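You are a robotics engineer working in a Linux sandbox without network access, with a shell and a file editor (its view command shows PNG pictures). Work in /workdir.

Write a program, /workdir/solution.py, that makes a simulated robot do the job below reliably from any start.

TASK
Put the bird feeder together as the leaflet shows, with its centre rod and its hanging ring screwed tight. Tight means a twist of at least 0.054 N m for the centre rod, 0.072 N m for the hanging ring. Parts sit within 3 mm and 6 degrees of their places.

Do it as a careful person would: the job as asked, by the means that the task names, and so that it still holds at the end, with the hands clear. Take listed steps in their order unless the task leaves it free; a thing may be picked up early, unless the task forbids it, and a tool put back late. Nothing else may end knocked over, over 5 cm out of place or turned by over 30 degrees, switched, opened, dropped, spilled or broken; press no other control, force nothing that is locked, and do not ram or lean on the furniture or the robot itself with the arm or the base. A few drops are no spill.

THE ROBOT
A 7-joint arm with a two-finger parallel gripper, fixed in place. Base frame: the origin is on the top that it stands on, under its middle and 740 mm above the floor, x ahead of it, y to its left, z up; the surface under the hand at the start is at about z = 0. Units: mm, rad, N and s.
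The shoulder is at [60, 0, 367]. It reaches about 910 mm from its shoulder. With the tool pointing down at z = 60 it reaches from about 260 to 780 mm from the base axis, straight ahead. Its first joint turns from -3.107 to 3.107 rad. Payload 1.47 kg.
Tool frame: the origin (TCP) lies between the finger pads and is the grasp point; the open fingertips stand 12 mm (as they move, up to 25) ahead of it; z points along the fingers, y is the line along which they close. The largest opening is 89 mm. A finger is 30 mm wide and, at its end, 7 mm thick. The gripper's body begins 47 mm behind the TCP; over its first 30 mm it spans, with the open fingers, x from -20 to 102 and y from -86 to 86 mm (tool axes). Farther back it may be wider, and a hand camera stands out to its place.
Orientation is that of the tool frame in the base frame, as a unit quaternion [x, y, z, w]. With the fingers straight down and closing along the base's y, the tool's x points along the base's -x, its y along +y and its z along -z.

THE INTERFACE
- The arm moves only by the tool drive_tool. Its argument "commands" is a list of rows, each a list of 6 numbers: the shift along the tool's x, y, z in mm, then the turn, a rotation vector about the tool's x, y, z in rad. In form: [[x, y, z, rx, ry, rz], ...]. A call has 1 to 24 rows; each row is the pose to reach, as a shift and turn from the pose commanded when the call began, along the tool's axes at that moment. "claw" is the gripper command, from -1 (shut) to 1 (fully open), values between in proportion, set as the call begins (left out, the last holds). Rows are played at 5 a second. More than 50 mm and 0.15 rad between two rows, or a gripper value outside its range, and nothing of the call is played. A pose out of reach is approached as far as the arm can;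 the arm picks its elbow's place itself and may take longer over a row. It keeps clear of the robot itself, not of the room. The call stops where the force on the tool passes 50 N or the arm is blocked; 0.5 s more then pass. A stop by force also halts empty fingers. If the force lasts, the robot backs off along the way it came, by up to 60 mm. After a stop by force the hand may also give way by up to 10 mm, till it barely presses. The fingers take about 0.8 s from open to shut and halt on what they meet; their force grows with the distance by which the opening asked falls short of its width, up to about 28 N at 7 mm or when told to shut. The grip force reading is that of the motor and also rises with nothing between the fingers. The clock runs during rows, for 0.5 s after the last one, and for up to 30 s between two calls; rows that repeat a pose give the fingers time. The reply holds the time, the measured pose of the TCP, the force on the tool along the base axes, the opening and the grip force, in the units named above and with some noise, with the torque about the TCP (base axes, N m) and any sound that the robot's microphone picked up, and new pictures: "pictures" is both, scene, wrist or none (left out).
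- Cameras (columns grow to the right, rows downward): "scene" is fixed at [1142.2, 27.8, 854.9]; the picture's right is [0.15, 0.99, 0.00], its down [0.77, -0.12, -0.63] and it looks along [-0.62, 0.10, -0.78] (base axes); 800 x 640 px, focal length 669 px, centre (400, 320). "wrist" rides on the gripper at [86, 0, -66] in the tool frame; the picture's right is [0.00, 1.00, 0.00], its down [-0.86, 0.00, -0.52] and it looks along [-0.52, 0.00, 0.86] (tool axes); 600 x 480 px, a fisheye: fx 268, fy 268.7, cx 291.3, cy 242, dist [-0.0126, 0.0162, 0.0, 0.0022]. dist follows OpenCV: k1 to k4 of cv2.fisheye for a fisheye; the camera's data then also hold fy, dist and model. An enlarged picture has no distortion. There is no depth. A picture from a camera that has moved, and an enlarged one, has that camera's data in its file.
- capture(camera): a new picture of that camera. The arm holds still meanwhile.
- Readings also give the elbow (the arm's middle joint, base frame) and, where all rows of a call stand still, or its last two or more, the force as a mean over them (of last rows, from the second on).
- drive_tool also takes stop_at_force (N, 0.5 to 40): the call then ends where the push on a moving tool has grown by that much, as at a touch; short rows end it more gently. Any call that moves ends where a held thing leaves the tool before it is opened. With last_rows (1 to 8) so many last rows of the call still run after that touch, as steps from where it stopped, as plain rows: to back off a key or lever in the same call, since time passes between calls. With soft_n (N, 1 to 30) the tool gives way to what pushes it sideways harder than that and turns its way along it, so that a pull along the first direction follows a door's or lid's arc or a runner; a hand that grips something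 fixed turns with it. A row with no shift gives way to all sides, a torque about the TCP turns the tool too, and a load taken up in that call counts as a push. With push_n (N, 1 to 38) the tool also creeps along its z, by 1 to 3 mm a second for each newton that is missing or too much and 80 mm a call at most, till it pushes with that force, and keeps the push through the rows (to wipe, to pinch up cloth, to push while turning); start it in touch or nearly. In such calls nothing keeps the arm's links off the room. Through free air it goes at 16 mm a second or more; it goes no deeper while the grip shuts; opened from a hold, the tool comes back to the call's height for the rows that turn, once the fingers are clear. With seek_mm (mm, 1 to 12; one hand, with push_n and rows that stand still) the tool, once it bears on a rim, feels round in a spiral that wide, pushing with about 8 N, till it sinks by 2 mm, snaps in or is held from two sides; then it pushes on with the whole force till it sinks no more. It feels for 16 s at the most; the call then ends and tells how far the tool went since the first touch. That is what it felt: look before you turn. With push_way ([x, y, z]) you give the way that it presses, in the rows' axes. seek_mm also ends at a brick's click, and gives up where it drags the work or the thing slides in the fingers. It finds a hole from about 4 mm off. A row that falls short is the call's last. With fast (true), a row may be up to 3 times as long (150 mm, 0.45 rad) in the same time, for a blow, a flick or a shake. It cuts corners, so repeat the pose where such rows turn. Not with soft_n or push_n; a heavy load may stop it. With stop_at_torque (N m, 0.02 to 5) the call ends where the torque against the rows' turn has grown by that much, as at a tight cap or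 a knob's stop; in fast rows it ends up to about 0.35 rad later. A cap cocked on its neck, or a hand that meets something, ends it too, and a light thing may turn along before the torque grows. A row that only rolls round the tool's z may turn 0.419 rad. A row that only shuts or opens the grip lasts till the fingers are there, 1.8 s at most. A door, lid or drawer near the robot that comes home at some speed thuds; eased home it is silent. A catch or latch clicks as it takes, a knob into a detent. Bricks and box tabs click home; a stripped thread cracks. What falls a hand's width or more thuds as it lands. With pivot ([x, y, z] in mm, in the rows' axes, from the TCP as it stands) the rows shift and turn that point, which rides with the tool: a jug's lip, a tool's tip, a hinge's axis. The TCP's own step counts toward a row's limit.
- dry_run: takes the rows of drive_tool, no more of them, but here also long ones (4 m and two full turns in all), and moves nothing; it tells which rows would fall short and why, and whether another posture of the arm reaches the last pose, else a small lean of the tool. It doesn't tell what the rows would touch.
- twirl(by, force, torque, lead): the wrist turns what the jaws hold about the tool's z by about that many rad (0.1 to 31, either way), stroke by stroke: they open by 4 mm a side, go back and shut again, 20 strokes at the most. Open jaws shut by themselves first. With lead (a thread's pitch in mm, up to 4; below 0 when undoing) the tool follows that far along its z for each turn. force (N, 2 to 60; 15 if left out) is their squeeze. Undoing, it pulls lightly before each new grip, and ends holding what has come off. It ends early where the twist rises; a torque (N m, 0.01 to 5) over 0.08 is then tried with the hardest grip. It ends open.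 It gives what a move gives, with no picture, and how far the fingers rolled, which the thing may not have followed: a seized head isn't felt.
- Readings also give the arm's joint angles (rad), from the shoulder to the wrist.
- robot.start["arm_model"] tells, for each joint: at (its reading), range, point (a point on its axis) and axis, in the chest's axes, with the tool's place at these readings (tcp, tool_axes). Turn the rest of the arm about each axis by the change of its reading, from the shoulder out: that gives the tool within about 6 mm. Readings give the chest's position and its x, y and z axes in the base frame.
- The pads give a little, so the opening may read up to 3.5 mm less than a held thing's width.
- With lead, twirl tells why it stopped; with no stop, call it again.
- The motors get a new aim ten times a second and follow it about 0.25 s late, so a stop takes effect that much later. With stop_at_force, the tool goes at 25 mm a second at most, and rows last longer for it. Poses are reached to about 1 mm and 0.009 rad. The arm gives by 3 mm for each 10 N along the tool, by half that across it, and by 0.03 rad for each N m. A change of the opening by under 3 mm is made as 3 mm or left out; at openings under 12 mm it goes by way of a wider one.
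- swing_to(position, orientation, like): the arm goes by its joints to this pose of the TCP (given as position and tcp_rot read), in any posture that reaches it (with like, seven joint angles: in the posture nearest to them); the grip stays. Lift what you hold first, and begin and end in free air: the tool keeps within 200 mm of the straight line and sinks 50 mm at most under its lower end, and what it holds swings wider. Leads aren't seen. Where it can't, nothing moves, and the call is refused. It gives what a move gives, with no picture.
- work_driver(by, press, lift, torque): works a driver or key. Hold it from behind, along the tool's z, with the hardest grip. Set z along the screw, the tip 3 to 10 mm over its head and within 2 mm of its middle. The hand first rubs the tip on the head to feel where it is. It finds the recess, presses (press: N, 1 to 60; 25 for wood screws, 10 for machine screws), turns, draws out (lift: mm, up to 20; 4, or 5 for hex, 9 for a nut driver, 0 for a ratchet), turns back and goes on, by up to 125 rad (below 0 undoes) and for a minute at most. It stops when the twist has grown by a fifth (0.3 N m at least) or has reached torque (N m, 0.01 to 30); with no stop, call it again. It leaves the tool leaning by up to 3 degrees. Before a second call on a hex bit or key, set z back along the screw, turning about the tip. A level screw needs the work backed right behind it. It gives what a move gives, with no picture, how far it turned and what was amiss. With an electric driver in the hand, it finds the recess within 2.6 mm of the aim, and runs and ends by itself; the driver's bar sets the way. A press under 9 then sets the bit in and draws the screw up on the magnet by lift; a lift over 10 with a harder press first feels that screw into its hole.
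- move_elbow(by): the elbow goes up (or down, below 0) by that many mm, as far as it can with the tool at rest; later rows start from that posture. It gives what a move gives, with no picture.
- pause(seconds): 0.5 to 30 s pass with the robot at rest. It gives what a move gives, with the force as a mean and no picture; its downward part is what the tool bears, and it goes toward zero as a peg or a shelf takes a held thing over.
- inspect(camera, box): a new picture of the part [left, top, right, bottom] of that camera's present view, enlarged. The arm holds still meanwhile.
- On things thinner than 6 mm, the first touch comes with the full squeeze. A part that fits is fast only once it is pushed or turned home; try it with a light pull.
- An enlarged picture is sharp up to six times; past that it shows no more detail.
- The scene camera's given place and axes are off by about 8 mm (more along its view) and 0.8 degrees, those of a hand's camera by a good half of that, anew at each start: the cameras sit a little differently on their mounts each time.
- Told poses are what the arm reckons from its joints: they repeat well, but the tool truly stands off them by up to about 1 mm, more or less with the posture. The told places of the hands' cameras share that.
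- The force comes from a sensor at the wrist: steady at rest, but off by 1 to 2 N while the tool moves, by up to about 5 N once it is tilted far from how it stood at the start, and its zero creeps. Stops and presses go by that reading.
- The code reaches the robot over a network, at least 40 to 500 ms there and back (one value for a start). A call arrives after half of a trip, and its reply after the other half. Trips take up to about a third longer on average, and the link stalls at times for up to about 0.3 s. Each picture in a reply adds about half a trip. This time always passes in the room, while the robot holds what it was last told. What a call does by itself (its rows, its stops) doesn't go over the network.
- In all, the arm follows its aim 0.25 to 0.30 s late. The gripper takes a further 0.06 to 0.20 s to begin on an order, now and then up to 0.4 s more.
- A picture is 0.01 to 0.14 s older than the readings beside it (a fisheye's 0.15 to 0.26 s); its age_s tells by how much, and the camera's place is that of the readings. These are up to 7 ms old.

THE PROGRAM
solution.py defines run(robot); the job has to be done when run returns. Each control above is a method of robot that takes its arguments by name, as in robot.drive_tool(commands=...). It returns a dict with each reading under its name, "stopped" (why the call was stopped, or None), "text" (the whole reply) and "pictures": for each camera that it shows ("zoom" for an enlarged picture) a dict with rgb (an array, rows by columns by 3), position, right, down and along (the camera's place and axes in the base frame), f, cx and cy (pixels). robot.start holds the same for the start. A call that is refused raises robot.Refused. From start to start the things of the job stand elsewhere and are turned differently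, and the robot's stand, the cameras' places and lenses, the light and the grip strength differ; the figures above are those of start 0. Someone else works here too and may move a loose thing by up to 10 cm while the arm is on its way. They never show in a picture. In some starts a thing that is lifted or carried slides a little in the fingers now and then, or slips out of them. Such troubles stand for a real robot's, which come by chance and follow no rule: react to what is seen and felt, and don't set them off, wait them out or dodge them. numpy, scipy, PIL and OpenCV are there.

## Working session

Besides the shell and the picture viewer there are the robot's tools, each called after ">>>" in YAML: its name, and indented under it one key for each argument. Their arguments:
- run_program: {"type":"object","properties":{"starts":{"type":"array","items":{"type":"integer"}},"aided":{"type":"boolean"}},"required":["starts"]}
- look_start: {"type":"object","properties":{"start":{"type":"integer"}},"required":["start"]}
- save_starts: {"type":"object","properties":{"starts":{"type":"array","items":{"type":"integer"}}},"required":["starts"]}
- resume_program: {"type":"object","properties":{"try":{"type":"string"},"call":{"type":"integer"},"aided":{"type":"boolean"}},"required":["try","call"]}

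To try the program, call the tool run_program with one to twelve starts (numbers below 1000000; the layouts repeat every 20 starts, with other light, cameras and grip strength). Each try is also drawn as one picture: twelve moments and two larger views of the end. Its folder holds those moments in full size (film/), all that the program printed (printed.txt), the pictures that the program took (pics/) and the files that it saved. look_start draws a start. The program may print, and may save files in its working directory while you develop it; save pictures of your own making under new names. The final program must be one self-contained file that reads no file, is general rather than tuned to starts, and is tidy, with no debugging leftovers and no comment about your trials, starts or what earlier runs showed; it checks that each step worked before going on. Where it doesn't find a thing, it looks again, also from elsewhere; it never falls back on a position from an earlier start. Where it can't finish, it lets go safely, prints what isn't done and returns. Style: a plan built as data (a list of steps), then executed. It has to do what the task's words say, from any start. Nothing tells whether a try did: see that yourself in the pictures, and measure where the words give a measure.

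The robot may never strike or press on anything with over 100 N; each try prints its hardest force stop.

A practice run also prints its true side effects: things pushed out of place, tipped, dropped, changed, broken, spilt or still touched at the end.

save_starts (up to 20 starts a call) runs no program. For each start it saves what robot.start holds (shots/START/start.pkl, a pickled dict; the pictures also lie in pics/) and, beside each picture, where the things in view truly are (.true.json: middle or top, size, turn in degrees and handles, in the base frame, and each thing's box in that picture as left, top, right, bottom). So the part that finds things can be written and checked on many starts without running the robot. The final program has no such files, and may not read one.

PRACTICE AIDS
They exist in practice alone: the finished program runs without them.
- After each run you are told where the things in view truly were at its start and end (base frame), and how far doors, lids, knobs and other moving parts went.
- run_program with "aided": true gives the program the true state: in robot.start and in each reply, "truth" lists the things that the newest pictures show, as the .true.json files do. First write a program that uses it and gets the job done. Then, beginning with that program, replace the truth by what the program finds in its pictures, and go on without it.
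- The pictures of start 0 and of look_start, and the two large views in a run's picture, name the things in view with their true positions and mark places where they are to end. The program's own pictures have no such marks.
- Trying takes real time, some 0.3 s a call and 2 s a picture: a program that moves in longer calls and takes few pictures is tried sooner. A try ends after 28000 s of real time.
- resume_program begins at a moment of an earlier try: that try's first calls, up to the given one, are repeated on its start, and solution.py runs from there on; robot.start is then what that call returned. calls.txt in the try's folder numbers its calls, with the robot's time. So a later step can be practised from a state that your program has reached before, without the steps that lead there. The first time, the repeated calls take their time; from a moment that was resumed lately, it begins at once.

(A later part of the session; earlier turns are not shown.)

```bash
cd /workdir; cat src/b_shapes.py
```

```text
# ---------------------------------------------------------------- the things
# A part's frame lies in the middle of its foot, with z up as it stands in the feeder.

TRAY_FLOOR, TRAY_RIM = 4.0, 11.0
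SOCKET, SOCKET_TOP, BASE_FLOOR = 40.0, 26.0, 8.0
LEDGE, LEDGE_TOP, PIN = 83.0, 22.0, 28.0
STUD_TOP, ROD_FOOT, ROD_TOP = 24.0, 14.0, 174.0
WIDEST = 89.0
PLAY = 2.3


def base_shape():
    shape = Shape(floor=BASE_FLOOR)
    shape.block((-73, -73, 0), (73, 73, BASE_FLOOR), seen=False)
    for side in map(spin, QUARTERS):
        shape.block((72, -73, 0), (75, 73, 26), side, seen=False)
        shape.block((74, -38, 0), (91, 38, LEDGE_TOP), side)
        shape.block((SOCKET - 11.3, SOCKET - 11.3, BASE_FLOOR - 1), (SOCKET + 11.3, SOCKET + 11.3, SOCKET_TOP), side)
        shape.square((SOCKET - 9.3,) * 2, (SOCKET + 9.3,) * 2, SOCKET_TOP, side)
        for y in (-PIN, PIN):
            shape.circle(carry(side, (LEDGE, y, LEDGE_TOP)), 3.4)
    shape.round((0, 0, BASE_FLOOR), (0, 0, ROD_FOOT), 5, rims=(False, True))
    shape.round((0, 0, ROD_FOOT), (0, 0, STUD_TOP - 1), 3, rims=(False, False))
    shape.circle((0, 0, STUD_TOP), 2)
    return shape


def rod_shape():
    shape = Shape()
    shape.round((0, 0, 0), (0, 0, 147), 5)
    shape.round((0, 0, 149), (0, 0, 159), 3, rims=(True, False))
    shape.circle((0, 0, 160), 2.0)
    return shape


def funnel_shape(radius, brim, neck, shoulder, top):
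    shape = Shape()
    shape.round((0, 0, 0), (0, 0, brim), radius, rims=(True, False))
    shape.round((0, 0, brim), (0, 0, shoulder), radius, neck)
    shape.round((0, 0, shoulder), (0, 0, top), neck, rims=(False, True))
    shape.circle((0, 0, top), 5.6)
    return shape


def post_shape():
    shape = Shape()
    shape.block((-4.2, -4.2, 0), (4.2, 4.2, 100), seen=False)
    for side in map(spin, QUARTERS):
        shape.block((2.2, 2.2, 0), (7.9, 7.9, 100), side, seen=False)
        path = carry(side, [(7.9, 2.2, 0), (7.9, 7.9, 0), (2.2, 7.9, 0)])
        shape.lines += [(point, point + 100 * UP) for point in path]
        shape.lines += [(path[k] + z * UP, path[k + 1] + z * UP) for k in (0, 1) for z in (0, 100)]
        for z in (0, 100):
            notch = carry(side, [(7.9, 2.2, z), (4.2, 2.2, z), (4.2, -2.2, z), (7.9, -2.2, z)])
            shape.lines += list(zip(notch, notch[1:]))
    return shape


def pane_shape():
    shape = Shape(clear=True)
    shape.block((-35.5, -1.5, 0), (35.5, 1.5, 80))
    return shape


def perch_shape():
    shape = Shape()
    shape.round((-43, 0, 36), (43, 0, 36), 6, rims=(False, False))
    for side in (-1, 1):
        shape.circle((side * 44, 0, 36), 5, (1, 0, 0))
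        shape.round((side * PIN, 0, 0), (side * PIN, 0, 31), 3, rims=(True, False))
    return shape


def frame_shape():
    shape = Shape()
    shape.block((-52.3, -52.3, 0), (52.3, 52.3, 11.5))
    shape.round((0, 0, 11.5), (0, 0, 23), 10.7, rims=(False, True))
    shape.circle((0, 0, 23), 5.6)
    for side in map(spin, QUARTERS):
        shape.square((5, 5), (32.6, 32.6), 11.5, side)
    return shape


def washer_shape():
    shape = Shape()
    shape.round((0, 0, 0), (0, 0, 7), 15.45)
    shape.circle((0, 0, 7), 6.3)
    return shape


def ring_shape():
    shape = Shape()
    shape.round((0, 0, 0), (0, 0, 13), 11.9)
    shape.round((0, 0, 13), (0, 0, 16), 11.9, 8.8, rims=(False, True))
    loop = (0, 0, 28) + 13.1 * around((0, 1, 0), 14)
    for a, b in zip(loop, np.roll(loop, 1, 0)):
        shape.round(a, b, 2.8, rims=(False, False))
    return shape


def tray_shape(low, high):
    shape = Shape(floor=TRAY_FLOOR)
    (x0, y0), (x1, y1) = low, high
    shape.block((x0, y0, 0), (x1, y1, TRAY_FLOOR), seen=False)
    for a, b in (((x0, y0), (x1, y0 + 4)), ((x0, y1 - 4), (x1, y1)), ((x0, y0), (x0 + 4, y1)), ((x1 - 4, y0), (x1, y1))):
        shape.block((*a, 0), (*b, TRAY_RIM), seen=False)
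    for x in (x0, x1):
        shape.lines.append((np.array([x, y0 + 12, TRAY_RIM]), np.array([x, y1 - 12, TRAY_RIM])))
    for y in (y0, y1):
        shape.lines.append((np.array([x0 + 12, y, TRAY_RIM]), np.array([x1 - 12, y, TRAY_RIM])))
    return shape


HOLDERS = {
    "rod": [pose((193.5, 0, TRAY_FLOOR))],
    "post": [pose((48 * k, 0, TRAY_FLOOR)) for k in range(4)],
    "pane": [pose((167.6, 73.6 + 47 * k, TRAY_FLOOR)) for k in range(4)],
    "perch": [pose((29.9, 73.6 + 47 * k, TRAY_FLOOR)) for k in range(4)],
}
HOLDER_DEPTH = {"rod": 25.0, "post": 12.0, "pane": 14.0, "perch": 14.0}


def rack_shape():
    """The tray with the holders; its frame lies in the first post's holder."""
    shape = tray_shape((-31.2, -49.7), (225.8, 246))
    for kind, half in (("post", (11, 11)), ("pane", (39, 5)), ("perch", (37.9, 7.8))):
        for holder in HOLDERS[kind]:
            shape.block((-half[0], -half[1], -1), (*half, HOLDER_DEPTH[kind]), holder)
    foot = HOLDERS["rod"][0][:3, 3]
    shape.round(foot, foot + HOLDER_DEPTH["rod"] * UP, 8.7)
    return shape


def leaflet_shape():
    """The standing leaflet; its frame lies in the middle of its lower edge."""
    shape = Shape()
    foot, top, back = (np.array([[-208.0, y, z], [208.0, y, z]]) for y, z in ((0, 0), (140, 267), (200, 0)))
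    shape.lump(np.r_[foot, top, top + (0, 4, 0), back])
    shape.lines += [(foot[0], foot[1]), (foot[0], top[0]), (foot[1], top[1]), (top[0], top[1])]
    sheet = pose((0, -1, 0), (np.arctan2(267, 140), 0, 0))
    shape.square((-186, 196), (-110, 240), 0, sheet)
    shape.square((122, 19), (182, 79), 0, sheet)
    return shape


def stand_shape():
    """The robot's own stand and column, in the base frame."""
    shape = Shape()
    shape.block((-155, -131, 68), (137.5, 217, 101.5), seen=False)
    shape.round((0, 0, 0), (0, 0, 68), 113, rims=(False, False))
    shape.round((60, 0, 102), (60, 0, 420), 60, rims=(False, False))
    return shape


def mast_shape():
    shape = Shape()
    shape.round((-108, 172, 102), (-108, 172, 1000), 30)
    return shape


def room_shape():
    """The room behind the table, where furniture may stand; in the rack's frame."""
    shape = Shape()
    shape.block((-1000, 670, 0), (-80, 1200, 1000), seen=False)
    return shape


def fingertip(opening):
    """How far the fingertips stand ahead of the TCP: they swing on links."""
    return np.sqrt(55.0 ** 2 - (opening / 2 - 9) ** 2) - 30.0


@functools.lru_cache(None)
def hand_shape(opening, camera=True):
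    shape = Shape()
    tip, inner = fingertip(opening), opening / 2
    for side in (spin(0), spin(np.pi)):
        rim = [(x * sign, z) for sign in (-1, 1) for x, z in ((15.5, tip - 39), (15.5, tip - 3), (12.5, tip))]
        shape.lump(carry(side, [(x, y, z) for x, z in rim for y in (inner, inner + 7)]))
        shape.block((-8.5, inner + 6, tip - 42), (8.5, inner + 13.5, tip - 8), side, seen=False)
        links = [(inner + 6, tip - 40), (inner + 20, tip - 40), (min(inner + 52, 87), tip - 62),
                 (min(inner + 52, 87), tip - 82), (45, -85), (12, -46)]
        shape.lump(carry(side, [(x, y, z) for y, z in links for x in (-14, 14)]))
    shape.lump(np.r_[corners((-25, -51, -47), (25, 51, -46)), corners((-37, -51, -150), (37, 51, -149))])
    shape.block((-57, -16, -120), (-30, 16, -78), seen=False)
    if camera:
        shape.lump([(x, y, z) for x, z in ((30, -128), (30, -110), (85, -95), (80, -86)) for y in (-6, 6)])
        shape.lump([(x, y, z) for x, z in ((73, -76), (95, -64), (108, -86), (86, -99)) for y in (-14, 14)])
    return shape


SHAPES = {
    "base": base_shape(), "rod": rod_shape(), "cone": funnel_shape(27, 2.5, 9.5, 20.5, 34), "post": post_shape(),
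    "pane": pane_shape(), "perch": perch_shape(), "frame": frame_shape(), "roof": funnel_shape(77.8, 2, 12.8, 22, 40),
    "washer": washer_shape(), "ring": ring_shape(), "rack": rack_shape(), "tray": tray_shape((-128.5, -148.5), (128.5, 148.5)),
    "leaflet": leaflet_shape(), "stand": stand_shape(), "mast": mast_shape(), "room": room_shape(),
}


# Red and blue against green, and the brightness, as logarithms counted from the table's: usual values and spread.
COLOURS = {
    "frame": ((-0.32, -0.33, -0.45), (0.13, 0.13, 0.5)),
    "cone": ((0.26, -1.0, -0.1), (0.1, 0.3, 0.6)), "ring": ((0.34, -0.95, -0.45), (0.12, 0.35, 0.6)),
    "post": ((0.43, -0.39, -0.55), (0.09, 0.1, 0.45)), "roof": ((0.67, -0.63, -0.5), (0.15, 0.16, 0.7)),
    "perch": ((0.26, -0.37, -0.1), (0.06, 0.08, 0.4)), "washer": ((0.07, -0.02, -1.05), (0.1, 0.13, 0.3)),
    "rod": ((0.08, -0.12, -0.3), (0.13, 0.18, 0.5)), "pane": ((0, -0.04, -0.05), (0.06, 0.09, 0.35)),
}


# ---------------------------------------------------------------- grips and the plan

@dataclass(eq=False)
class Grip:
    """The tool's pose and the point between the pads, in the part's frame; and the part's width there."""
    tool: np.ndarray
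    point: tuple
    width: float
    cost: float = 0.0

    @property
    def opening(self):
        return min(self.width + 10, WIDEST)


def grips(point, width, yaws=(0,), pitches=(0,), rolls=(0,), pad=(0, 6), aside=0.0, cost=0.0):
    """Grips that put a point of the part on a point of the pads; angles in degrees.

    pad tells how far that point lies toward the pads' low corner, and behind their tips.
    aside moves the grip toward the side that the hand leans to.
    """
    made = []
    for yaw, pitch, roll in itertools.product(yaws, pitches, rolls):
        axes = pointing_down(*rad([yaw, pitch, roll]))
        place = np.array(point) - axes @ (-pad[0] * np.sign(pitch), 0, fingertip(width) - pad[1])
        tool = pose(place - aside * unit(axes[:, 2] * (1, 1, 0)), axes)
        made.append(Grip(tool, point, width, cost + (abs(pitch) + abs(roll)) / 30 + 0.1 * (pitch < 0)))
    return made


def either(*angles):
    return [sign * angle for angle in angles for sign in (1, -1)]


@dataclass
class Kind:
    """How a kind of part is handled: the turns that leave it the same, its tilts at rest, its grips.

    The first grip of a part that is screwed lies along its axis. A part that is the same
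    upside down has its length given. On a soft part the fingers close only as far as shut.
    In a loose holder, a part can lean to either side by wobble.
    """
    turns: list
    tilts: tuple
    grips: list
    length: float = 0.0
    shut: float = 0.0
    wobble: float = 0.0

    def symmetries(self):
        ends = [np.eye(4), pose(self.length * UP, (np.pi, 0, 0))] if self.length else [np.eye(4)]
        return [end @ spin(angle) for end in ends for angle in self.turns]


ANY_TURN = list(np.arange(24) * np.pi / 12)
LEANING = either(15, 25, 33, 40, 48)
KINDS = {
    "rod": Kind(ANY_TURN, (0, 90), [
        *grips((0, 0, 135), 10, pad=(0, 12)),
        *grips((0, 0, 132), 10, pitches=LEANING, pad=(0, 11)),
        *grips((0, 0, 105), 10, pitches=either(45, 60), pad=(-11, 4)),
        *grips((0, 0, 80), 10, pitches=either(90), pad=(0, 3.5))]),
    "cone": Kind(ANY_TURN, (0, 119), [
        *grips((0, 0, 28), 19, pitches=(0, *either(15, 28, 38, 44, 52, 58)), pad=(7.5, 4)),
        *grips((0, 0, 28), 19, pitches=either(75, 90), pad=(8.5, 4))]),
    "post": Kind(QUARTERS, (0, 90), [
        *grips((0, 0, 90), 15.8, pad=(0, 10)),
        *grips((0, 0, 88), 15.8, pitches=LEANING, pad=(6, 8)),
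        *grips((0, 0, 72), 15.8, pitches=either(40, 50, 60), pad=(-11, 6)),
        *grips((0, 0, 50), 15.8, pitches=either(90), pad=(0, 5))], length=100),
    "pane": Kind([0, np.pi], (0, 90), [
        *grips((0, 0, 72), 3, pitches=either(33, 40, 48), pad=(4, 7)),
        *grips((0, 0, 73), 3, pitches=either(20, 26, 33), pad=(4, 7), aside=10, cost=0.5),
        *grips((0, 0, 74), 3, pitches=either(15), pad=(4, 6), aside=14, cost=1.2),
        *grips((0, 0, 58), 71, yaws=(90,), pitches=either(45, 55), pad=(-13.7, 2)),
        *grips((0, 0, 40), 71, yaws=(90,), pitches=either(90), pad=(0, 0.6))], length=80, wobble=0.089),
    "perch": Kind([0, np.pi], (0, 85), [
        *grips((0, 0, 36), 12, pitches=(0, *either(15, 30)), rolls=(0, *either(14, 20, 26)), pad=(6, 8)),
        *grips((PIN, 0, 21.5), 6, yaws=either(90), pitches=either(45), pad=(-12.2, 3.3)),
        *grips((0, 0, 36), 12, rolls=either(75, 85, 95, 105), pad=(0, 4.5)),
        *grips((PIN, 0, 13), 6, yaws=either(90), pitches=either(85, 95, 105), pad=(0, 2.5), cost=0.5)]),
    "frame": Kind(QUARTERS, (0,), grips((0, 0, 18), 21.4, yaws=range(0, 90, 15), pitches=(0, *LEANING), pad=(10.5, 4.2))),
    "roof": Kind(ANY_TURN, (0,), grips((0, 0, 31), 25.6, pitches=(0, *LEANING), pad=(8, 5))),
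    "washer": Kind(ANY_TURN, (0,), grips((0, 0, 5), 30.9, pitches=(0, *LEANING), pad=(9.5, 2.6)), length=7, shut=28),
    "ring": Kind([0, np.pi], (0, 108), [
        *grips((0, 0, 30), 5.6, pad=(0, 11)),
        *grips((0, 0, 31), 5.6, pitches=LEANING, pad=(4, 8)),
        *grips((0, 0, 8), 23.8, yaws=either(0, 15), pitches=(0, *LEANING), pad=(10, 4), cost=1),
        *grips((0, 0, 28), 31.8, yaws=(90,), pitches=(0, *LEANING), pad=(4, 6), cost=1),
        *grips((0, 0, 28), 31.8, yaws=(90,), pitches=either(52, 60), pad=(-11.5, 3.5), cost=1),
        *grips((0, 0, 28), 31.8, yaws=(90,), pitches=either(100), pad=(0, 3.5))]),
}


@dataclass(eq=False)
class Step:
    """A part goes to its seat in the base's frame, down through a mouth at that height.

    From as high as play over its seat, it slides home by itself. The last mm of the way,
    as many as thread says, are screwed; twist is the least that counts as tight.
    """
    name: str
    seat: np.ndarray
    mouth: float
    play: float = PLAY
    thread: float = 0.0
    twist: float = 0.0


def on_each_side(kind, seat, mouth, play):
    return [Step(f"{kind} {k}", spin(QUARTERS[side]) @ seat, mouth, play) for k, side in enumerate((0, 2, 1, 3), 1)]


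PLAN = [
    Step("rod 1", pose((0, 0, ROD_FOOT)), STUD_TOP, thread=4, twist=0.054),
    Step("cone", pose((0, 0, BASE_FLOOR)), ROD_TOP, play=14),
    *on_each_side("post", pose((SOCKET, SOCKET, BASE_FLOOR)), SOCKET_TOP, play=6),
    *on_each_side("pane", pose((0, SOCKET, SOCKET_TOP)), BASE_FLOOR + 100, play=14),
    *on_each_side("perch", pose((0, LEDGE, 8)), LEDGE_TOP, play=5),
    Step("frame", pose((0, 0, 101)), ROD_TOP, play=3),
    Step("roof", pose((0, 0, 116)), ROD_TOP, play=8),
    Step("washer", pose((0, 0, 156)), ROD_TOP, play=5),
    Step("ring", pose((0, 0, 163)), ROD_TOP, thread=7, twist=0.072),
]
```

```bash
cd /workdir; cat src/d_arm.py
```

```text
# ---------------------------------------------------------------- the arm

LINK_RADIUS = 58.0
LINE, SWING = "line", "swing"
ROUGHLY_KNOWN = {"leaflet": 12.0, "stand": 1.5}
GUIDES = ("base", "rack", "tray")
FIXED = ("stand", "mast", "room")


class Joints:
    """The arm's model: where its tool and links stand at given joint angles."""

    def __init__(self, start):
        model = start["arm_model"]
        chest = pose(start["chest position"], np.array(start["chest axes"]).T)
        self.points = carry(chest, model["point"])
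        self.axes = unit(np.array(model["axis"]) @ chest[:3, :3].T)
        self.tool = chest @ pose(model["tcp"], np.array(model["tool_axes"]).T)
        self.at = np.array(model["at"])
        self.low, self.high = np.array(model["range"]).T + [[0.08], [-0.08]]

    def forward(self, angles):
        """The tool's pose, and a point and the direction of each joint's axis."""
        rotation, shift, points, axes = np.eye(3), np.zeros(3), [], []
        for point, axis, angle in zip(self.points, self.axes, angles - self.at):
            points.append(rotation @ point + shift)
            axes.append(rotation @ axis)
            rotation = rotation @ turn(axis * angle)
            shift = points[-1] - rotation @ point
        return pose(shift, rotation) @ self.tool, np.array(points), np.array(axes)

    def bearing(self, point):
        return np.arctan2(*(point - self.points[0])[1::-1])

    def wrist_turn(self, tool):
        """About how far the last joint stands from its middle at a tool pose."""
        level = turn(np.cross(tool[:3, 2], -UP)) @ tool[:3, :3]
        return wrap(self.bearing(carry(tool, (0, 0, -200))) - heading(level))

    def solve(self, tool):
        """Joint angles for a tool pose with the elbow and the forearm about upright, or None."""
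        angles = np.array([self.bearing(carry(tool, (0, 0, -200))), 0, 0, 2.1, 0, 1.1, self.wrist_turn(tool)])
        upright = np.diag([0, 0, 0.02, 0, 0.012, 0, 0])
        for _ in range(25):
            now, points, axes = self.forward(angles)
            miss = np.r_[(tool - now)[:3, 3] / 300, cv2.Rodrigues(tool[:3, :3] @ now[:3, :3].T)[0][:, 0]]
            slopes = np.r_[np.cross(axes, now[:3, 3] - points).T / 300, axes.T, upright]
            step = np.linalg.solve(slopes.T @ slopes + 1e-4 * np.eye(7), slopes.T @ np.r_[miss, -upright @ angles])
            if norm(miss) < 3e-3 and norm(step) < 0.03:
                return angles
            angles = np.clip(angles + step * min(1.0, 0.5 / norm(step)), self.low, self.high)
        return None

    def strain(self, angles):
        """How awkward a posture is: near a joint's end, stretched out at elbow or wrist, or twisted."""
        room = np.minimum(angles - self.low, self.high - angles)
        stretch = max(0.75 - angles[3], 0) + max(0.35 - abs(angles[5]), 0)
        return np.maximum(0.45 - room, 0).sum() + stretch + 0.1 * (angles[2] ** 2 + angles[4] ** 2)

    def links(self, angles):
        """Points along the middle of the arm, from the shoulder to the hand; elbow and wrist bulge to one side."""
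        tool, points, axes = self.forward(angles)
        chain = [points[1], points[2], points[3], points[3] - 70 * axes[3], points[5] - 170 * axes[4],
                 points[5] - 50 * axes[5], points[5] + 15 * axes[5], carry(tool, (0, 0, -245)), carry(tool, (0, 0, -170))]
        return np.vstack([along(a, b, 30) for a, b in zip(chain, chain[1:])])


def between(start, goal, share):
    """The pose at a share of the straight way from start to goal."""
    return start @ pose(share * carry(inv(start), goal[:3, 3]), share * turn_of(inv(start) @ goal))


def distance(a, b):
    """How unlike two poses are, with a turn counted 100 mm out from its axis."""
    return apart(a, b) + 100 * norm(turn_of(inv(a) @ b))


def backed(tool, length):
    return tool @ pose((0, 0, -length))


class Arm:
    """Moves the arm, works the fingers and takes pictures. held is the part in the fingers, in the tool's frame."""

    def __init__(self, robot):
        self.robot = robot
        self.joints = Joints(robot.start)
        self.held = self.scene = None
        self.read(robot.start)
        self.mount = inv(self.tool) @ told_pose(robot.start["pictures"]["wrist"])
        self.lens = View(robot.start["pictures"]["wrist"])
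        self.tint = self.lens.tint

    def read(self, reply, way=()):
        """Takes in a reply. Rows count from the commanded pose, the aim: it is kept track of along their way."""
        self.tool = pose(reply["position"], Rotation.from_quat(reply["tcp_rot"]).as_matrix())
        if reply["stopped"]:
            way = [between(a, b, share) for a, b in zip(way, way[1:]) for share in np.linspace(0, 1, 21)]
            way = sorted(way, key=lambda at: -distance(at, self.tool))
        close = way and distance(way[-1], self.tool) < 6
        self.aim = between(way[-1], self.tool, 0.15) if close else self.tool
        self.angles = np.array(reply["joint angles"])
        self.opening = reply["finger_gap"]
        self.force, self.moment = np.array(reply["ft_force"]), np.array(reply["moment"])
        self.stopped = reply["stopped"]
        if self.held and self.opening < 1.2:
            self.held, place = None, self.load.centre
            raise Trouble("the part slipped out of the fingers", place)
        return reply

    @property
    def hand(self):
        return Body(hand_shape(round(self.opening)), self.tool)

    @property
    def load(self):
        """The part in the fingers, where it is now."""
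        return Body(self.held.shape, self.tool @ self.held.pose)

    def drive(self, rows, **options):
        rows = [[float(value) for value in row] for row in rows]
        way = [self.aim] + [self.aim @ pose(row[:3], row[3:]) for row in rows]
        return self.read(self.robot.drive_tool(commands=rows, **options), way)

    def line(self, goal, stride=35.0, rest=1, **options):
        """Goes straight to a pose; tells whether it got there without a stop."""
        while True:
            change = inv(self.aim) @ goal
            row = np.r_[change[:3, 3], turn_of(change)]
            count = int(max(norm(row[:3]) / stride, norm(row[3:]) / 0.13)) + 1
            shares = np.minimum(np.arange(1, count + rest + 1) / count, 1)[:24]
            self.drive(np.outer(shares, row), **options)
            if self.stopped or shares[-1] == 1:
                return not self.stopped

    def path(self, poses, **options):
        changes = [inv(self.aim) @ at for at in poses]
        self.drive([np.r_[change[:3, 3], turn_of(change)] for change in changes], **options)

    def roll(self, angle, position, stride, **options):
        """Turns the tool about its own z at a position close by, and rests."""
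        count = int(abs(angle) / stride) + 1
        shares = np.minimum(np.arange(count + 3) / count, 1)
        self.drive([np.r_[carry(inv(self.aim), position), 0, 0, share * angle] for share in shares], **options)

    def rest(self):
        """Lets the arm come to rest, so that its readings hold for a picture."""
        self.drive([np.zeros(6)])

    def swing(self, goal, angles):
        orientation = Rotation.from_matrix(goal[:3, :3]).as_quat()
        self.read(self.robot.swing_to(position=goal[:3, 3].tolist(), orientation=orientation.tolist(), like=angles.tolist()), [goal])

    def lift_elbow(self):
        self.read(self.robot.move_elbow(by=250))

    def fingers(self, opening):
        self.drive([np.zeros(6)] * 2, claw=float(np.clip(2 * opening / WIDEST - 1, -1, 1)))

    def enlarge(self, camera, lens, local, margin):
        """A camera's picture, enlarged around some points that are given in its own frame."""
        pixels = lens.pixels(local)
        half = np.clip(np.ptp(pixels, axis=0).max() / 2 + margin * lens.focal[0] / norm(local.mean(0)), 30, 190)
        middle = np.clip((pixels.min(0) + pixels.max(0)) / 2, half, lens.size - half)
        box = np.r_[middle - half, middle + half].astype(int).tolist()
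        return self.robot.inspect(camera=camera, box=box)["pictures"]["zoom"]

    def view(self, picture):
        """A picture that the hand camera has just taken."""
        return View(picture, self.tool, self.mount, [Body(hand_shape(round(self.opening), False), self.tool)], self.tint)

    def look(self, points, margin):
        """The hand camera's view of some points."""
        return self.view(self.enlarge("wrist", self.lens, carry(inv(self.tool @ self.mount), points), margin))

    def watch(self, points, margin):
        """The fixed camera's view of some points."""
        view = View(self.enlarge("scene", self.scene, carry(inv(self.scene.pose), points), margin), covers=[self.hand])
        view.pose = self.scene.pose
        return view


class Space:
    """What stands on the table, and the ways that keep clear of it."""

    def __init__(self, arm):
        self.arm, self.joints = arm, arm.joints
        self.things = {name: Body(SHAPES[name], np.eye(4)) for name in ("stand", "mast")}

    def others(self, *names):
        return [body for name, body in self.things.items() if name not in names]

    def bearer(self, point):
        """The name of the base or the tray that lies under a point, if any."""
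        low = (point * (1, 1, 0) + 2 * UP)[None]
        return next((name for name in GUIDES if self.things[name].distance(low)[0] < 0), None)

    def floor_at(self, point):
        bearer = self.bearer(point)
        return SHAPES[bearer].floor if bearer else 0.0

    def move(self, guide, place):
        """Notes a new place of the base or a tray, and so of all that stands on it."""
        change = level(place) @ inv(self.things[guide].pose)
        for body in [body for body in self.others("leaflet", *FIXED) if self.bearer(body.centre) == guide]:
            body.pose = change @ body.pose

    def clear(self, body, margin, skip=()):
        """Whether a body keeps a margin from the table and the things, and more from the leaflet."""
        if body.vertices[:, 2].min() < min(margin, 10):
            return False
        for name, other in self.things.items():
            need = margin + ROUGHLY_KNOWN.get(name, 0)
            if name not in skip and gap_between(body, other, need) < need:
                return False
        return True

    def vacant(self, kind, place, name):
        """Whether no part, the named one aside, is in the way of one of that kind at a pose."""
        body = Body(SHAPES[kind], place)
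        return all(gap_between(body, other, 0) > -1.5 and other.distance(carry(place, body.shape.core)).min() > -0.5
                   for other in self.others(name, *GUIDES))

    def steady(self, name, body):
        """Whether a loose part could rest as it is, with its middle over the points at which something bears it."""
        points = carry(body.pose, np.vstack([solid.points for solid in body.shape.solids]))
        gaps = np.min([points[:, 2], *(other.distance(points) for other in self.others(name, "leaflet"))], 0)
        feet = points[gaps < np.clip(gaps.min(), 0, 3) + 4] - body.centre
        return (feet @ around(UP, 16).T > -3).any(0).all()

    def links_clear(self, angles, margin):
        links, need = self.joints.links(angles), LINK_RADIUS + margin
        near = [body for body in self.others("stand") if norm(links - body.centre, axis=1).min() < body.shape.radius + need]
        return min([links[:, 2].min()] + [body.distance(links).min() for body in near]) > need

    def hand_clear(self, tool, opening, margin):
        """Whether the hand and its load are clear of everything at a pose."""
        held = self.arm.held
        bodies = [Body(hand_shape(round(opening)), tool)] + ([Body(held.shape, tool @ held.pose)] if held else [])
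        return all(self.clear(body, margin) for body in bodies)

    def free(self, tool, angles, opening, margin):
        return self.links_clear(angles, min(margin, 15)) and self.hand_clear(tool, opening, margin)

    def leg(self, start, angles, goal):
        """How the arm can go from one pose to another: (manner, goal, its angles), or None."""
        ends = self.joints.solve(goal)
        if ends is None:
            return None
        sliding = apart(start, goal) < 270 and norm(turn_of(inv(start) @ goal)) < 0.15
        straight = abs(ends - angles).max() < (1.8 if sliding else 0.7) and (sliding or abs(angles[2]) < 0.35)
        length = max(apart(start, goal), 200 * abs(ends - angles).max())
        for share in np.linspace(0, 1, int(length / 18) + 2)[1:]:
            now = angles + share * (ends - angles)
            tool = between(start, goal, share) if straight else self.joints.forward(now)[0]
            margin = np.clip(0.25 * length * min(share, 1 - share), 3, 12 if straight else 30)
            if not self.free(tool, now, self.arm.opening, margin):
                return None
        return LINE if straight else SWING, goal, ends

    def routes(self, goal):
        """Clear ways to a pose, as lists of legs: the lowest and most direct first."""
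        start, known = self.arm.tool, {}

        def exits(tool):
            lifts = [(h, raised(tool, h)) for h in (0, 50, 110, 180, 260)]
            return lifts + [(h + 30, backed(tool, h)) for h in (70, 150) if tool[2, 2] > -0.98]

        middles = [(0, None)] + [(cost + 150, tool) for cost, tool in self.waypoints(start, goal)]
        ways = itertools.product(enumerate(exits(start)), enumerate(middles), enumerate(exits(goal)))
        for way in sorted(ways, key=lambda way: sum(cost for _, (cost, _) in way)):
            stops = [((k, index), tool) for k, (index, (_, tool)) in enumerate(way) if index] + [("goal", goal)]
            legs, name, tool, angles = [], "start", start, self.arm.angles
            for next_name, next_tool in stops:
                if (name, next_name) not in known:
                    known[name, next_name] = self.leg(tool, angles, next_tool)
                if known[name, next_name] is None:
                    break
                legs.append(known[name, next_name])
                name, (_, tool, angles) = next_name, legs[-1]
            else:
                yield legs

    def waypoints(self, start, goal):
        """Poses high over the middle of the work, with the hand pointing down."""
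        middle = self.things["base"].centre if "base" in self.things else start[:3, 3]
        bearing = self.joints.bearing(middle)
        yaw = bearing - (self.joints.wrist_turn(start) + self.joints.wrist_turn(goal)) / 2
        place = self.joints.points[0][:2] + 420 * np.array([np.cos(bearing), np.sin(bearing)])
        return [(z - 350, pose((*place, z), pointing_down(yaw))) for z in (350, 430, 520)]

    def travel(self, goal):
        """Goes through free air to a pose; where the robot refuses a swing, it tries another way."""
        if abs(self.arm.angles[2]) > 0.35 and not self.links_clear(self.arm.angles, 15):
            self.arm.lift_elbow()
        for refusals in range(4):
            legs = next(itertools.islice(self.routes(goal), 3 * refusals, None), None)
            if legs is None:
                break
            try:
                for manner, tool, angles in legs:
                    self.arm.swing(tool, angles) if manner == SWING else self.arm.line(tool, 45)
                    if self.arm.stopped or apart(self.arm.tool, tool) > 8:
                        raise Trouble(f"the arm stopped on its way: {self.arm.stopped}")
                return
            except self.arm.robot.Refused:
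                dbg("swing refused", xyz(tool), angles)
                continue
        raise Trouble("there is no clear way for the arm")
```

```bash
cd /workdir; cat src/f_planner.py
```

```text
# ---------------------------------------------------------------- choosing grips and places

HOVER = 62.0
WRIST_LIMIT = 2.6


@dataclass(eq=False)
class Place:
    """Where a part is let go: a pose in the frame of its guide, if any, entered from a height above it.

    It may stop short of that by play. drop tells how far it is meant to slide on down by itself.
    """
    guide: str
    seat: np.ndarray
    entry: float
    play: float = PLAY
    final: bool = False
    drop: float = 0.0

    def short(self, drop):
        return Place(self.guide, raised(self.seat, drop), max(self.entry - drop, 0), drop=drop)


@dataclass
class Move:
    """A way to move a part: its grip, its pose at the start, and its pose at the place in the guide's frame."""
    grip: Grip
    start: np.ndarray
    place: Place
    seat: np.ndarray


class Planner:
    """Chooses grips that are in reach and clear of everything, both where a part is and where it goes."""

    def __init__(self, space):
        self.space, self.joints, self.things = space, space.joints, space.things
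        self.failed = []

    def frame(self, place):
        return self.things[place.guide].pose if place.guide else np.eye(4)

    def effort(self, name, part, grip, lift):
        """The cost of having the hand on a part at a pose, of shifting it by lift, and of leaving it."""
        tool, wide = part @ grip.tool, grip.opening
        if tool[2, 2] > -0.45 or abs(self.joints.wrist_turn(tool)) > WRIST_LIMIT:
            return np.inf
        checks = [(tool, wide, 0.7), (shifted(tool, lift), grip.width, 3), (backed(tool, HOVER), wide, 5), (tool, grip.width, 0.7)]
        checks += [(shifted(tool, length * unit(lift)), grip.width, 2) for length in np.arange(12, norm(lift), 20)]
        checks += [(backed(tool, d), wide, 2) for d in (15, 35)]
        if not all(self.space.clear(Body(hand_shape(round(opening)), at), margin, [name]) for at, opening, margin in checks):
            return np.inf
        postures = [self.joints.solve(at) for at, _, _ in checks[:3]]
        if any(angles is None or not self.space.links_clear(angles, 5) for angles in postures) or np.ptp(postures, axis=0).max() > 0.9:
            return np.inf
        hand = Body(hand_shape(round(wide)), tool)
        room = min(gap_between(hand, other, 6) for other in self.space.others(name, *GUIDES))
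        distrust = sum(distance(tool, other) < 20 for other in self.failed)
        return 3 * max(map(self.joints.strain, postures)) + 0.15 * (6 - room) + 2 * distrust

    def cheapest(self, name, part, grip, lift):
        """The best of the turns that leave the part the same: its cost, and the part's pose so turned."""
        options = [part @ symmetry for symmetry in KINDS[kind_of(name)].symmetries]
        costs = [0.1 * self.joints.wrist_turn(option @ grip.tool) ** 2 for option in options]
        best = np.inf, part
        for k in np.argsort(costs):
            if costs[k] < best[0] - 0.05:
                best = min(best, (costs[k] + self.effort(name, options[k], grip, lift), options[k]), key=score)
        return best

    def lift(self, name):
        """The shift that frees a part from what it stands in: upward, or outward from under the robot's stand."""
        body = self.things[name]
        way = body.pose[:3, 2] if lean(body.pose) < KINDS[kind_of(name)].wobble + 0.03 else UP
        if gap_between(Body(body.shape, raised(body.pose, 50)), self.things["stand"], 8) < 8:
            way = unit(body.centre * (1, 1, 0)) + 0.3 * UP
        lifts = [length * way for length in range(15, 190, 10)]
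        return next((lift for lift in lifts if self.space.clear(Body(body.shape, shifted(body.pose, lift)), 7, [name])), lifts[1])

    def spots(self, name, tilt, yaws):
        """Free places where a part can rest at a tilt, the easiest to reach first.

        The table is taken to end with the trays, the leaflet and the robot.
        """
        corners = np.vstack([(0, 0, 0), *(self.things[guide].vertices for guide in ("rack", "tray", "leaflet"))])
        sides = ConvexHull(corners[:, :2]).equations
        points = carry(self.things["base"].pose, plane_grid((450, 450), 18).reshape(-1, 3))
        points = points[(points[:, :2] @ sides[:, :2].T + sides[:, 2]).max(1) < -30]
        for body in self.space.others(name, "rack", "tray"):
            points = points[body.distance(points + 7 * UP) > 25]
        spots = []
        for point in sorted(points, key=lambda point: abs(norm((point - self.joints.points[0])[:2]) - 450)):
            for yaw in yaws:
                body = resting(kind_of(name), tilt, yaw, point + self.space.floor_at(point) * UP)
                if (not any(other == yaw and apart(body.pose, spot.seat) < 60 for other, spot in spots)
                        and self.space.clear(Body(body.shape, raised(body.pose, 7)), 6.5, [name])
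                        and self.space.clear(Body(body.shape, raised(body.pose, 11)), 14, [name, "rack", "tray"])):
                    spots.append((yaw, Place(None, body.pose, 2)))
        return [spot for _, spot in spots]

    def places(self, step, tier):
        """Where a part may go: first its seat, then places to stand it for a new grip, then places to lay it."""
        name, kind = step.name, kind_of(step.name)
        entry, tilts = step.mouth - step.seat[2, 3], rad(KINDS[kind].tilts)
        if tier == 0:
            return [Place("base", raised(step.seat, step.thread), entry - step.thread, step.play, final=True)]
        if tier == 2:
            spots = [spot for tilt in tilts[1:] for spot in self.spots(name, tilt, np.arange(8) * np.pi / 4)]
            return spots + [spot.short(5) for spot in spots]
        if kind not in HOLDERS:
            return self.spots(name, 0, np.arange(0, KINDS[kind].turns[1], np.pi / 4))
        holders = [Place("rack", holder, HOLDER_DEPTH[kind]) for holder in HOLDERS[kind]]
        holders += [Place("base", later.seat, entry, step.play) for later in PLAN[PLAN.index(step) + 1:] if kind_of(later.name) == kind]
        holders = [place for place in holders if self.space.vacant(kind, self.frame(place) @ place.seat, name)]
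        return [place.short(8) for place in self.places(step, 0) + holders] if kind == "perch" else holders

    def choose(self, step, in_hand=None, direct=True):
        """The first move of the shortest chain that takes a part to its seat, or None.

        in_hand is the grip if the part is held already. Unless direct, the seat is not the first stop.
        """
        name, grips = step.name, sorted(KINDS[kind_of(step.name)].grips, key=lambda grip: grip.cost)
        places, lift = functools.cache(functools.partial(self.places, step)), None if in_hand else self.lift(name)

        @functools.cache
        def hold(place, grip, taking=True):
            if place:
                part = raised(self.frame(place) @ place.seat, -taking * place.drop)
                return self.cheapest(name, part, grip, (place.entry + taking * place.drop + 20) * UP)
            return (0, None) if in_hand else self.cheapest(name, self.things[name].pose, grip, lift)

        def link(origin, place, usable):
            best = np.inf, None
            for grip in usable:
                if grip.cost < best[0] and grip.cost + hold(origin, grip)[0] < best[0]:
                    (taking, start), (leaving, seat) = hold(origin, grip), hold(place, grip, False)
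                    if grip.cost + taking + leaving < best[0]:
                        best = grip.cost + taking + leaving, Move(grip, start, place, inv(self.frame(place)) @ seat)
            return best[1]

        def onward(origin, tiers, usable):
            for tier in tiers:
                for place in places(tier):
                    move = link(origin, place, usable)
                    if move and (tier == 0 or onward(place, range(tier), grips)):
                        return move
            return None

        return onward(None, range(0 if direct else 1, 3), [in_hand] if in_hand else grips)
```

```bash
cd /workdir; cat src/g_job.py
```

```text
# ---------------------------------------------------------------- the job

ATTEMPTS = 24
TOUCH = 8.0
PITCH = 1.0

# While screwing, the hand aims this much too low: its push keeps the base from turning along.
PRESS = 3.0

# Where a part that has landed on a rim is tried next.
POKES = [np.eye(4), spin(0.014), spin(-0.014),
         *(pose(way) for way in 0.9 * around(UP, 4)), *(pose(way) for way in 1.8 * around(UP, 8))]

# A thread is turned to an ample multiple of its least twist; if the fingers slip before, the lesser one will do.
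AMPLE, ENOUGH = 1.75, 1.35


class Job:
    def __init__(self, robot):
        self.arm = Arm(robot)
        self.space = Space(self.arm)
        self.things = self.space.things
        self.sight = Sight(self.arm, self.space)
        self.planner = Planner(self.space)
        self.move, self.misses, self.tight = None, 0, set()

    @property
    def grip(self):
        """The grip as the part now sits in the fingers."""
        return replace(self.move.grip, tool=inv(self.arm.held.pose))

    def withdraw(self):
        """Draws the hand, and what it holds, out from among the things."""
        arm = self.arm
        for _ in range(8):
            if self.space.hand_clear(arm.tool, arm.opening, 4):
                return
            arm.line(raised(arm.tool, 25) if arm.held else backed(arm.tool, 25), 5, stop_at_force=15)

    # Taking and letting go

    def hover(self, name, part, grip):
        """Goes to where the open fingers point at a part; part is its pose, turned to suit the grip."""
        self.things[name].pose = part
        if abs(self.arm.opening - grip.opening) > 3:
            self.arm.fingers(grip.opening)
        self.space.travel(backed(part @ grip.tool, HOVER))
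        self.arm.rest()

    def reach(self, name, grip):
        arm, tool = self.arm, self.things[name].pose @ grip.tool
        arm.line(backed(tool, 40), rest=0)
        if not arm.line(tool, 4, stop_at_force=7) and apart(arm.tool, tool) > 2.5:
            self.back_off(grip, "the fingers met something on their way")

    def clamp(self, name, grip):
        self.arm.fingers(KINDS[kind_of(name)].shut)
        dbg("gap", self.arm.opening, self.arm.force)
        if not -min(3.8, 0.6 * grip.width) < self.arm.opening - grip.width < 2.5:
            self.back_off(grip, "the fingers did not close on the part")

    def back_off(self, grip, complaint=None):
        """Opens the fingers and draws them back; with a complaint, that grip is trusted less from now on."""
        arm, tool = self.arm, self.arm.tool
        if arm.opening < grip.opening - 3:
            arm.fingers(grip.opening)
        arm.line(backed(tool, 25), 8, rest=0)
        arm.line(backed(tool, HOVER), rest=3)
        if complaint:
            self.planner.failed.append(tool)
            raise Trouble(complaint)

    def pick(self, step):
        """Takes the part, or else a spare one of its kind, and lifts it clear."""
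        arm, name, things = self.arm, step.name, self.things
        if lean(things[name].pose) > KINDS[kind_of(name)].wobble + 0.06:
            self.sight.study(name)
        self.move = move = self.planner.choose(step)
        if move is None:
            spares = [other for other in things if kind_of(other) == kind_of(name) and other not in self.sight.feeder]
            things.update(zip(spares, np.roll([things[other] for other in spares], 1)))
            raise Trouble("no grip is in reach")
        dbg("plan", name, "final" if move.place.final else move.place.guide, "grip", KINDS[kind_of(name)].grips.index(move.grip), xyz(move.start @ move.grip.tool)[:4])
        self.hover(name, move.start, move.grip)
        self.sight.confirm(name)
        if apart(things[name].pose, move.start) > 5:
            return
        lift = self.planner.lift(name)
        self.reach(name, move.grip)
        self.clamp(name, move.grip)
        arm.held = Body(things[name].shape, inv(arm.tool) @ things.pop(name).pose)
        arm.held.pose[1, 3] = inv(move.grip.tool)[1, 3]
        if not arm.line(shifted(arm.tool, lift), 5, stop_at_force=14):
            raise Trouble(f"the lift was stopped: {arm.stopped}")

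    # Putting

    def aim(self, step):
        """Brings the part over its place and measures both; returns the pose that it is to end in."""
        arm = self.arm
        for _ in range(4):
            place, seat = self.move.place, self.move.seat
            goal = self.planner.frame(place) @ seat
            tool = goal @ inv(arm.held.pose)
            self.space.travel(raised(tool, place.entry + 20))
            arm.rest()
            close = arm.look(np.r_[arm.load.vertices, raised(goal, place.entry)[:3, 3] + 30 * around(UP, 6)], 10)
            frame = self.planner.frame(place)
            if place.guide:
                frame = self.sight.follow(place.guide, [close, arm.look(self.sight.whole(place.guide).vertices, 10)])
            if frame is None:
                self.sight.relocate(place.guide)
                self.replan(step)
                continue
            views = [close, self.sight.side_view(place.guide, frame)]
            if not self.sight.measure_load(views, self.move.grip, doubted=self.misses > 1):
                arm.fingers(0)
                raise Trouble("the part does not show in the fingers")
            goal = frame @ seat
            if distance(goal @ inv(arm.held.pose), tool) < 8:
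                return goal
            self.replan(step)
        raise Trouble("the part and its place do not keep still")

    def replan(self, step, direct=True):
        """Plans anew for the part as it now sits in the fingers."""
        move = self.planner.choose(step, self.grip, direct)
        dbg("replan", move and (move.place.final, move.place.guide))
        if move is None:
            raise Trouble("no place is in reach with this grip")
        self.move = move

    def lower(self, goal, place, depth):
        """Lowers the part into its place.

        It feels for the seat by as much as depth. Where it lands on a rim, it is lifted off and tried a little aside.
        """
        arm, height, pokes = self.arm, place.entry + 3, list(POKES)
        while pokes:
            tried = goal @ pokes.pop(0)
            tool = tried @ inv(arm.held.pose)
            arm.line(raised(tool, height), 6)
            arm.line(raised(tool, -depth), 1.5, rest=0, stop_at_force=TOUCH)
            before, height = height, (arm.load.pose - goal)[2, 3]
            dbg("lower", (arm.load.pose - goal)[:3, 3], arm.force)
            if height < -5:
                raise Trouble("nothing bears the part in its place")
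            if height < place.play:
                return
            if height < before - 7 and len(pokes) < len(POKES) - 1:
                goal, pokes = tried, POKES[1:]
            height += 2.5
        raise Trouble("the part does not go in")

    def put(self, step):
        """Sets the part in its place, lets go and looks at it. After repeated misses it is set aside for a new grip."""
        arm, name = self.arm, step.name
        self.misses += 1
        if self.misses > 6:
            raise Trouble("the part was set down", self.set_down(name))
        if self.misses == 4:
            self.replan(step, direct=False)
        goal = self.aim(step)
        place, seat = self.move.place, self.move.seat
        self.lower(goal, place, 0 if place.drop or KINDS[kind_of(name)].shut else 8)
        if place.final and step.thread:
            seat = seat @ spin(-self.start_thread(name))
        self.things[name], arm.held, self.misses = arm.load, None, 0
        self.back_off(self.move.grip)
        if place.guide:
            self.sight.check(name, place.guide, raised(seat, -place.drop), place.entry + place.drop + 4)
        else:
            self.sight.study(name)

    def set_down(self, name):
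        """Lowers the part onto a free spot just as it is held, and lets go; returns where that was."""
        arm, bearing = self.arm, self.arm.joints.bearing
        for spot in (place.seat[:3, 3] for place in self.planner.spots(name, 0, [0])):
            tool = spin(bearing(spot) - bearing(arm.tool[:3, 3])) @ arm.tool
            load = Body(arm.held.shape, tool @ arm.held.pose)
            tool = shifted(tool, spot + 15 * UP - (*load.centre[:2], load.vertices[:, 2].min()))
            angles = arm.joints.solve(tool)
            if angles is not None and self.space.free(tool, angles, self.move.grip.opening, 3):
                self.space.travel(raised(tool, 40))
                arm.line(raised(tool, -45), 2, stop_at_force=TOUCH)
                arm.held, self.misses = None, 0
                self.back_off(self.move.grip)
                return spot
        raise Trouble("there is no room to set the part down")

    # Screwing

    def start_thread(self, name):
        """Gives a part on its thread a first turn, as far as its grip allows; returns the angle."""
        arm, grip = self.arm, self.grip
        start = arm.aim @ arm.held.pose
        poses = [raised(start @ spin(-angle), -0.5 - PITCH * angle / (2 * np.pi)) for angle in np.arange(0, 1.5, 0.1)]
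        poses = poses[:1] + list(itertools.takewhile(lambda part: self.planner.effort(name, part, grip, UP) < 4, poses[1:]))
        arm.path([part @ grip.tool for part in poses], stop_at_force=12)
        dbg("start thread", len(poses), arm.force, arm.moment, arm.stopped)
        return heading(inv(arm.load.pose) @ start)

    def stroke(self, step, position, zero):
        """Turns to the end of the wrist's way, and on by small steps if the part resists; tells whether it is tight."""
        arm, twists = self.arm, []
        arm.roll(max(np.pi / 2 - arm.joints.wrist_turn(arm.aim), 0), position, 0.3, stop_at_torque=0.08)
        dbg("stroke", arm.tool[:3, 3] - position, arm.force, round(arm.moment[2] - zero, 3), "STOP" if arm.stopped else "")
        if not arm.stopped and arm.moment[2] - zero < 0.6 * step.twist:
            return False
        for _ in range(8):
            arm.roll(0.1, position, 0.3)
            twists.append(arm.moment[2] - zero)
            if sum(twist > AMPLE * step.twist for twist in twists) == 2:
                break
        dbg("twists", np.array(twists) * 1000)
        return np.mean(sorted(twists)[-3:]) > ENOUGH * step.twist

    def on_axis(self, name):
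        """A part's pose in the base's frame, set upright on the centre line."""
        local = inv(self.things["base"].pose) @ self.things[name].pose
        return pose(local[2, 3] * UP, (0, 0, heading(local)))

    def screw(self, step):
        """Screws a part home that stands on its thread, half a turn to each grip."""
        arm, name, part, base = self.arm, step.name, self.things[step.name], self.things["base"]
        grip, wrist_turn = KINDS[kind_of(name)].grips[0], arm.joints.wrist_turn
        around_it = replace(grip, width=2 * norm(part.shape.vertices[:, :2], axis=1).max())
        self.hover(name, self.planner.cheapest(name, base.pose @ self.on_axis(name), grip, UP)[1], grip)
        self.sight.check(name, "base", self.on_axis(name), 6)
        part = self.things[name]
        part.pose = base.pose @ self.on_axis(name)
        self.reach(name, grip)
        for _ in range(2 * step.thread + 10):
            zero, start, position = arm.moment[2], wrist_turn(arm.aim), (part.pose @ grip.tool)[:3, 3]
            self.clamp(name, grip)
            tight = self.stroke(step, position - PRESS * UP, zero)
            angle = wrist_turn(arm.aim) - start
            sunk = min(PITCH * angle / (2 * np.pi), (part.pose - step.seat)[2, 3])
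            part.pose = raised(part.pose @ spin(-angle), -sunk)
            if tight:
                dbg("tight with", (part.pose - step.seat)[2, 3].round(2), "mm left")
                self.back_off(around_it)
                self.sight.check(name, "base", level(self.on_axis(name), step.seat[2, 3]), step.thread + 2)
                if (self.things[name].pose - step.seat)[2, 3] > 2.6:
                    raise Trouble("the part is tight but not down")
                return self.tight.add(name)
            arm.fingers(around_it.opening)
            arm.roll(-np.pi * (wrist_turn(arm.aim) > 0.9), position - sunk * UP, 0.39)
        self.back_off(around_it, "the part does not get tight")

    # The steps

    def is_home(self, step):
        """Whether the part stands in its seat, or on its thread."""
        miss = inv(self.things["base"].pose @ step.seat) @ self.things[step.name].pose
        if step.thread:
            return norm(miss[:2, 3]) < 6 and lean(miss) < 0.2 and miss[2, 3] < step.thread + 3
        return norm(miss[:3, 3]) < 2.6 and lean(miss) < 0.07

    def survey(self):
        for _ in range(3):
            try:
                return self.sight.survey()
            except Trouble as trouble:
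                print(f"looking round: {trouble}")
        raise Trouble("the things of the job were not found")

    def fit(self, step):
        """Does whatever the part needs next, until it is in its place."""
        name = step.name
        clue = self.things["rack" if kind_of(name) in HOLDERS else "tray"].centre
        for _ in range(ATTEMPTS):
            try:
                self.withdraw()
                if self.arm.held:
                    self.put(step)
                elif name not in self.things:
                    self.sight.find(step, clue)
                elif not self.is_home(step):
                    self.pick(step)
                elif step.thread and name not in self.tight:
                    self.screw(step)
                else:
                    seat = level(self.on_axis(name), step.seat[2, 3]) if step.thread else step.seat
                    self.things[name].pose = self.things["base"].pose @ seat
                    return self.sight.feeder.append(name)
            except Trouble as trouble:
                print(f"{name}: {trouble}")
                clue = clue if trouble.place is None else trouble.place
        raise Trouble(f"the {name} could not be fitted")

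    def leave(self, name):
        """Sets down what is still in the fingers and lifts the hand clear."""
        arm = self.arm
        try:
            self.withdraw()
            if arm.held:
                self.set_down(name)
        except Trouble as trouble:
            print(f"leaving: {trouble}")
        arm.line(raised(arm.tool, max(300 - arm.tool[2, 3], 0)), 5, stop_at_force=15)
```

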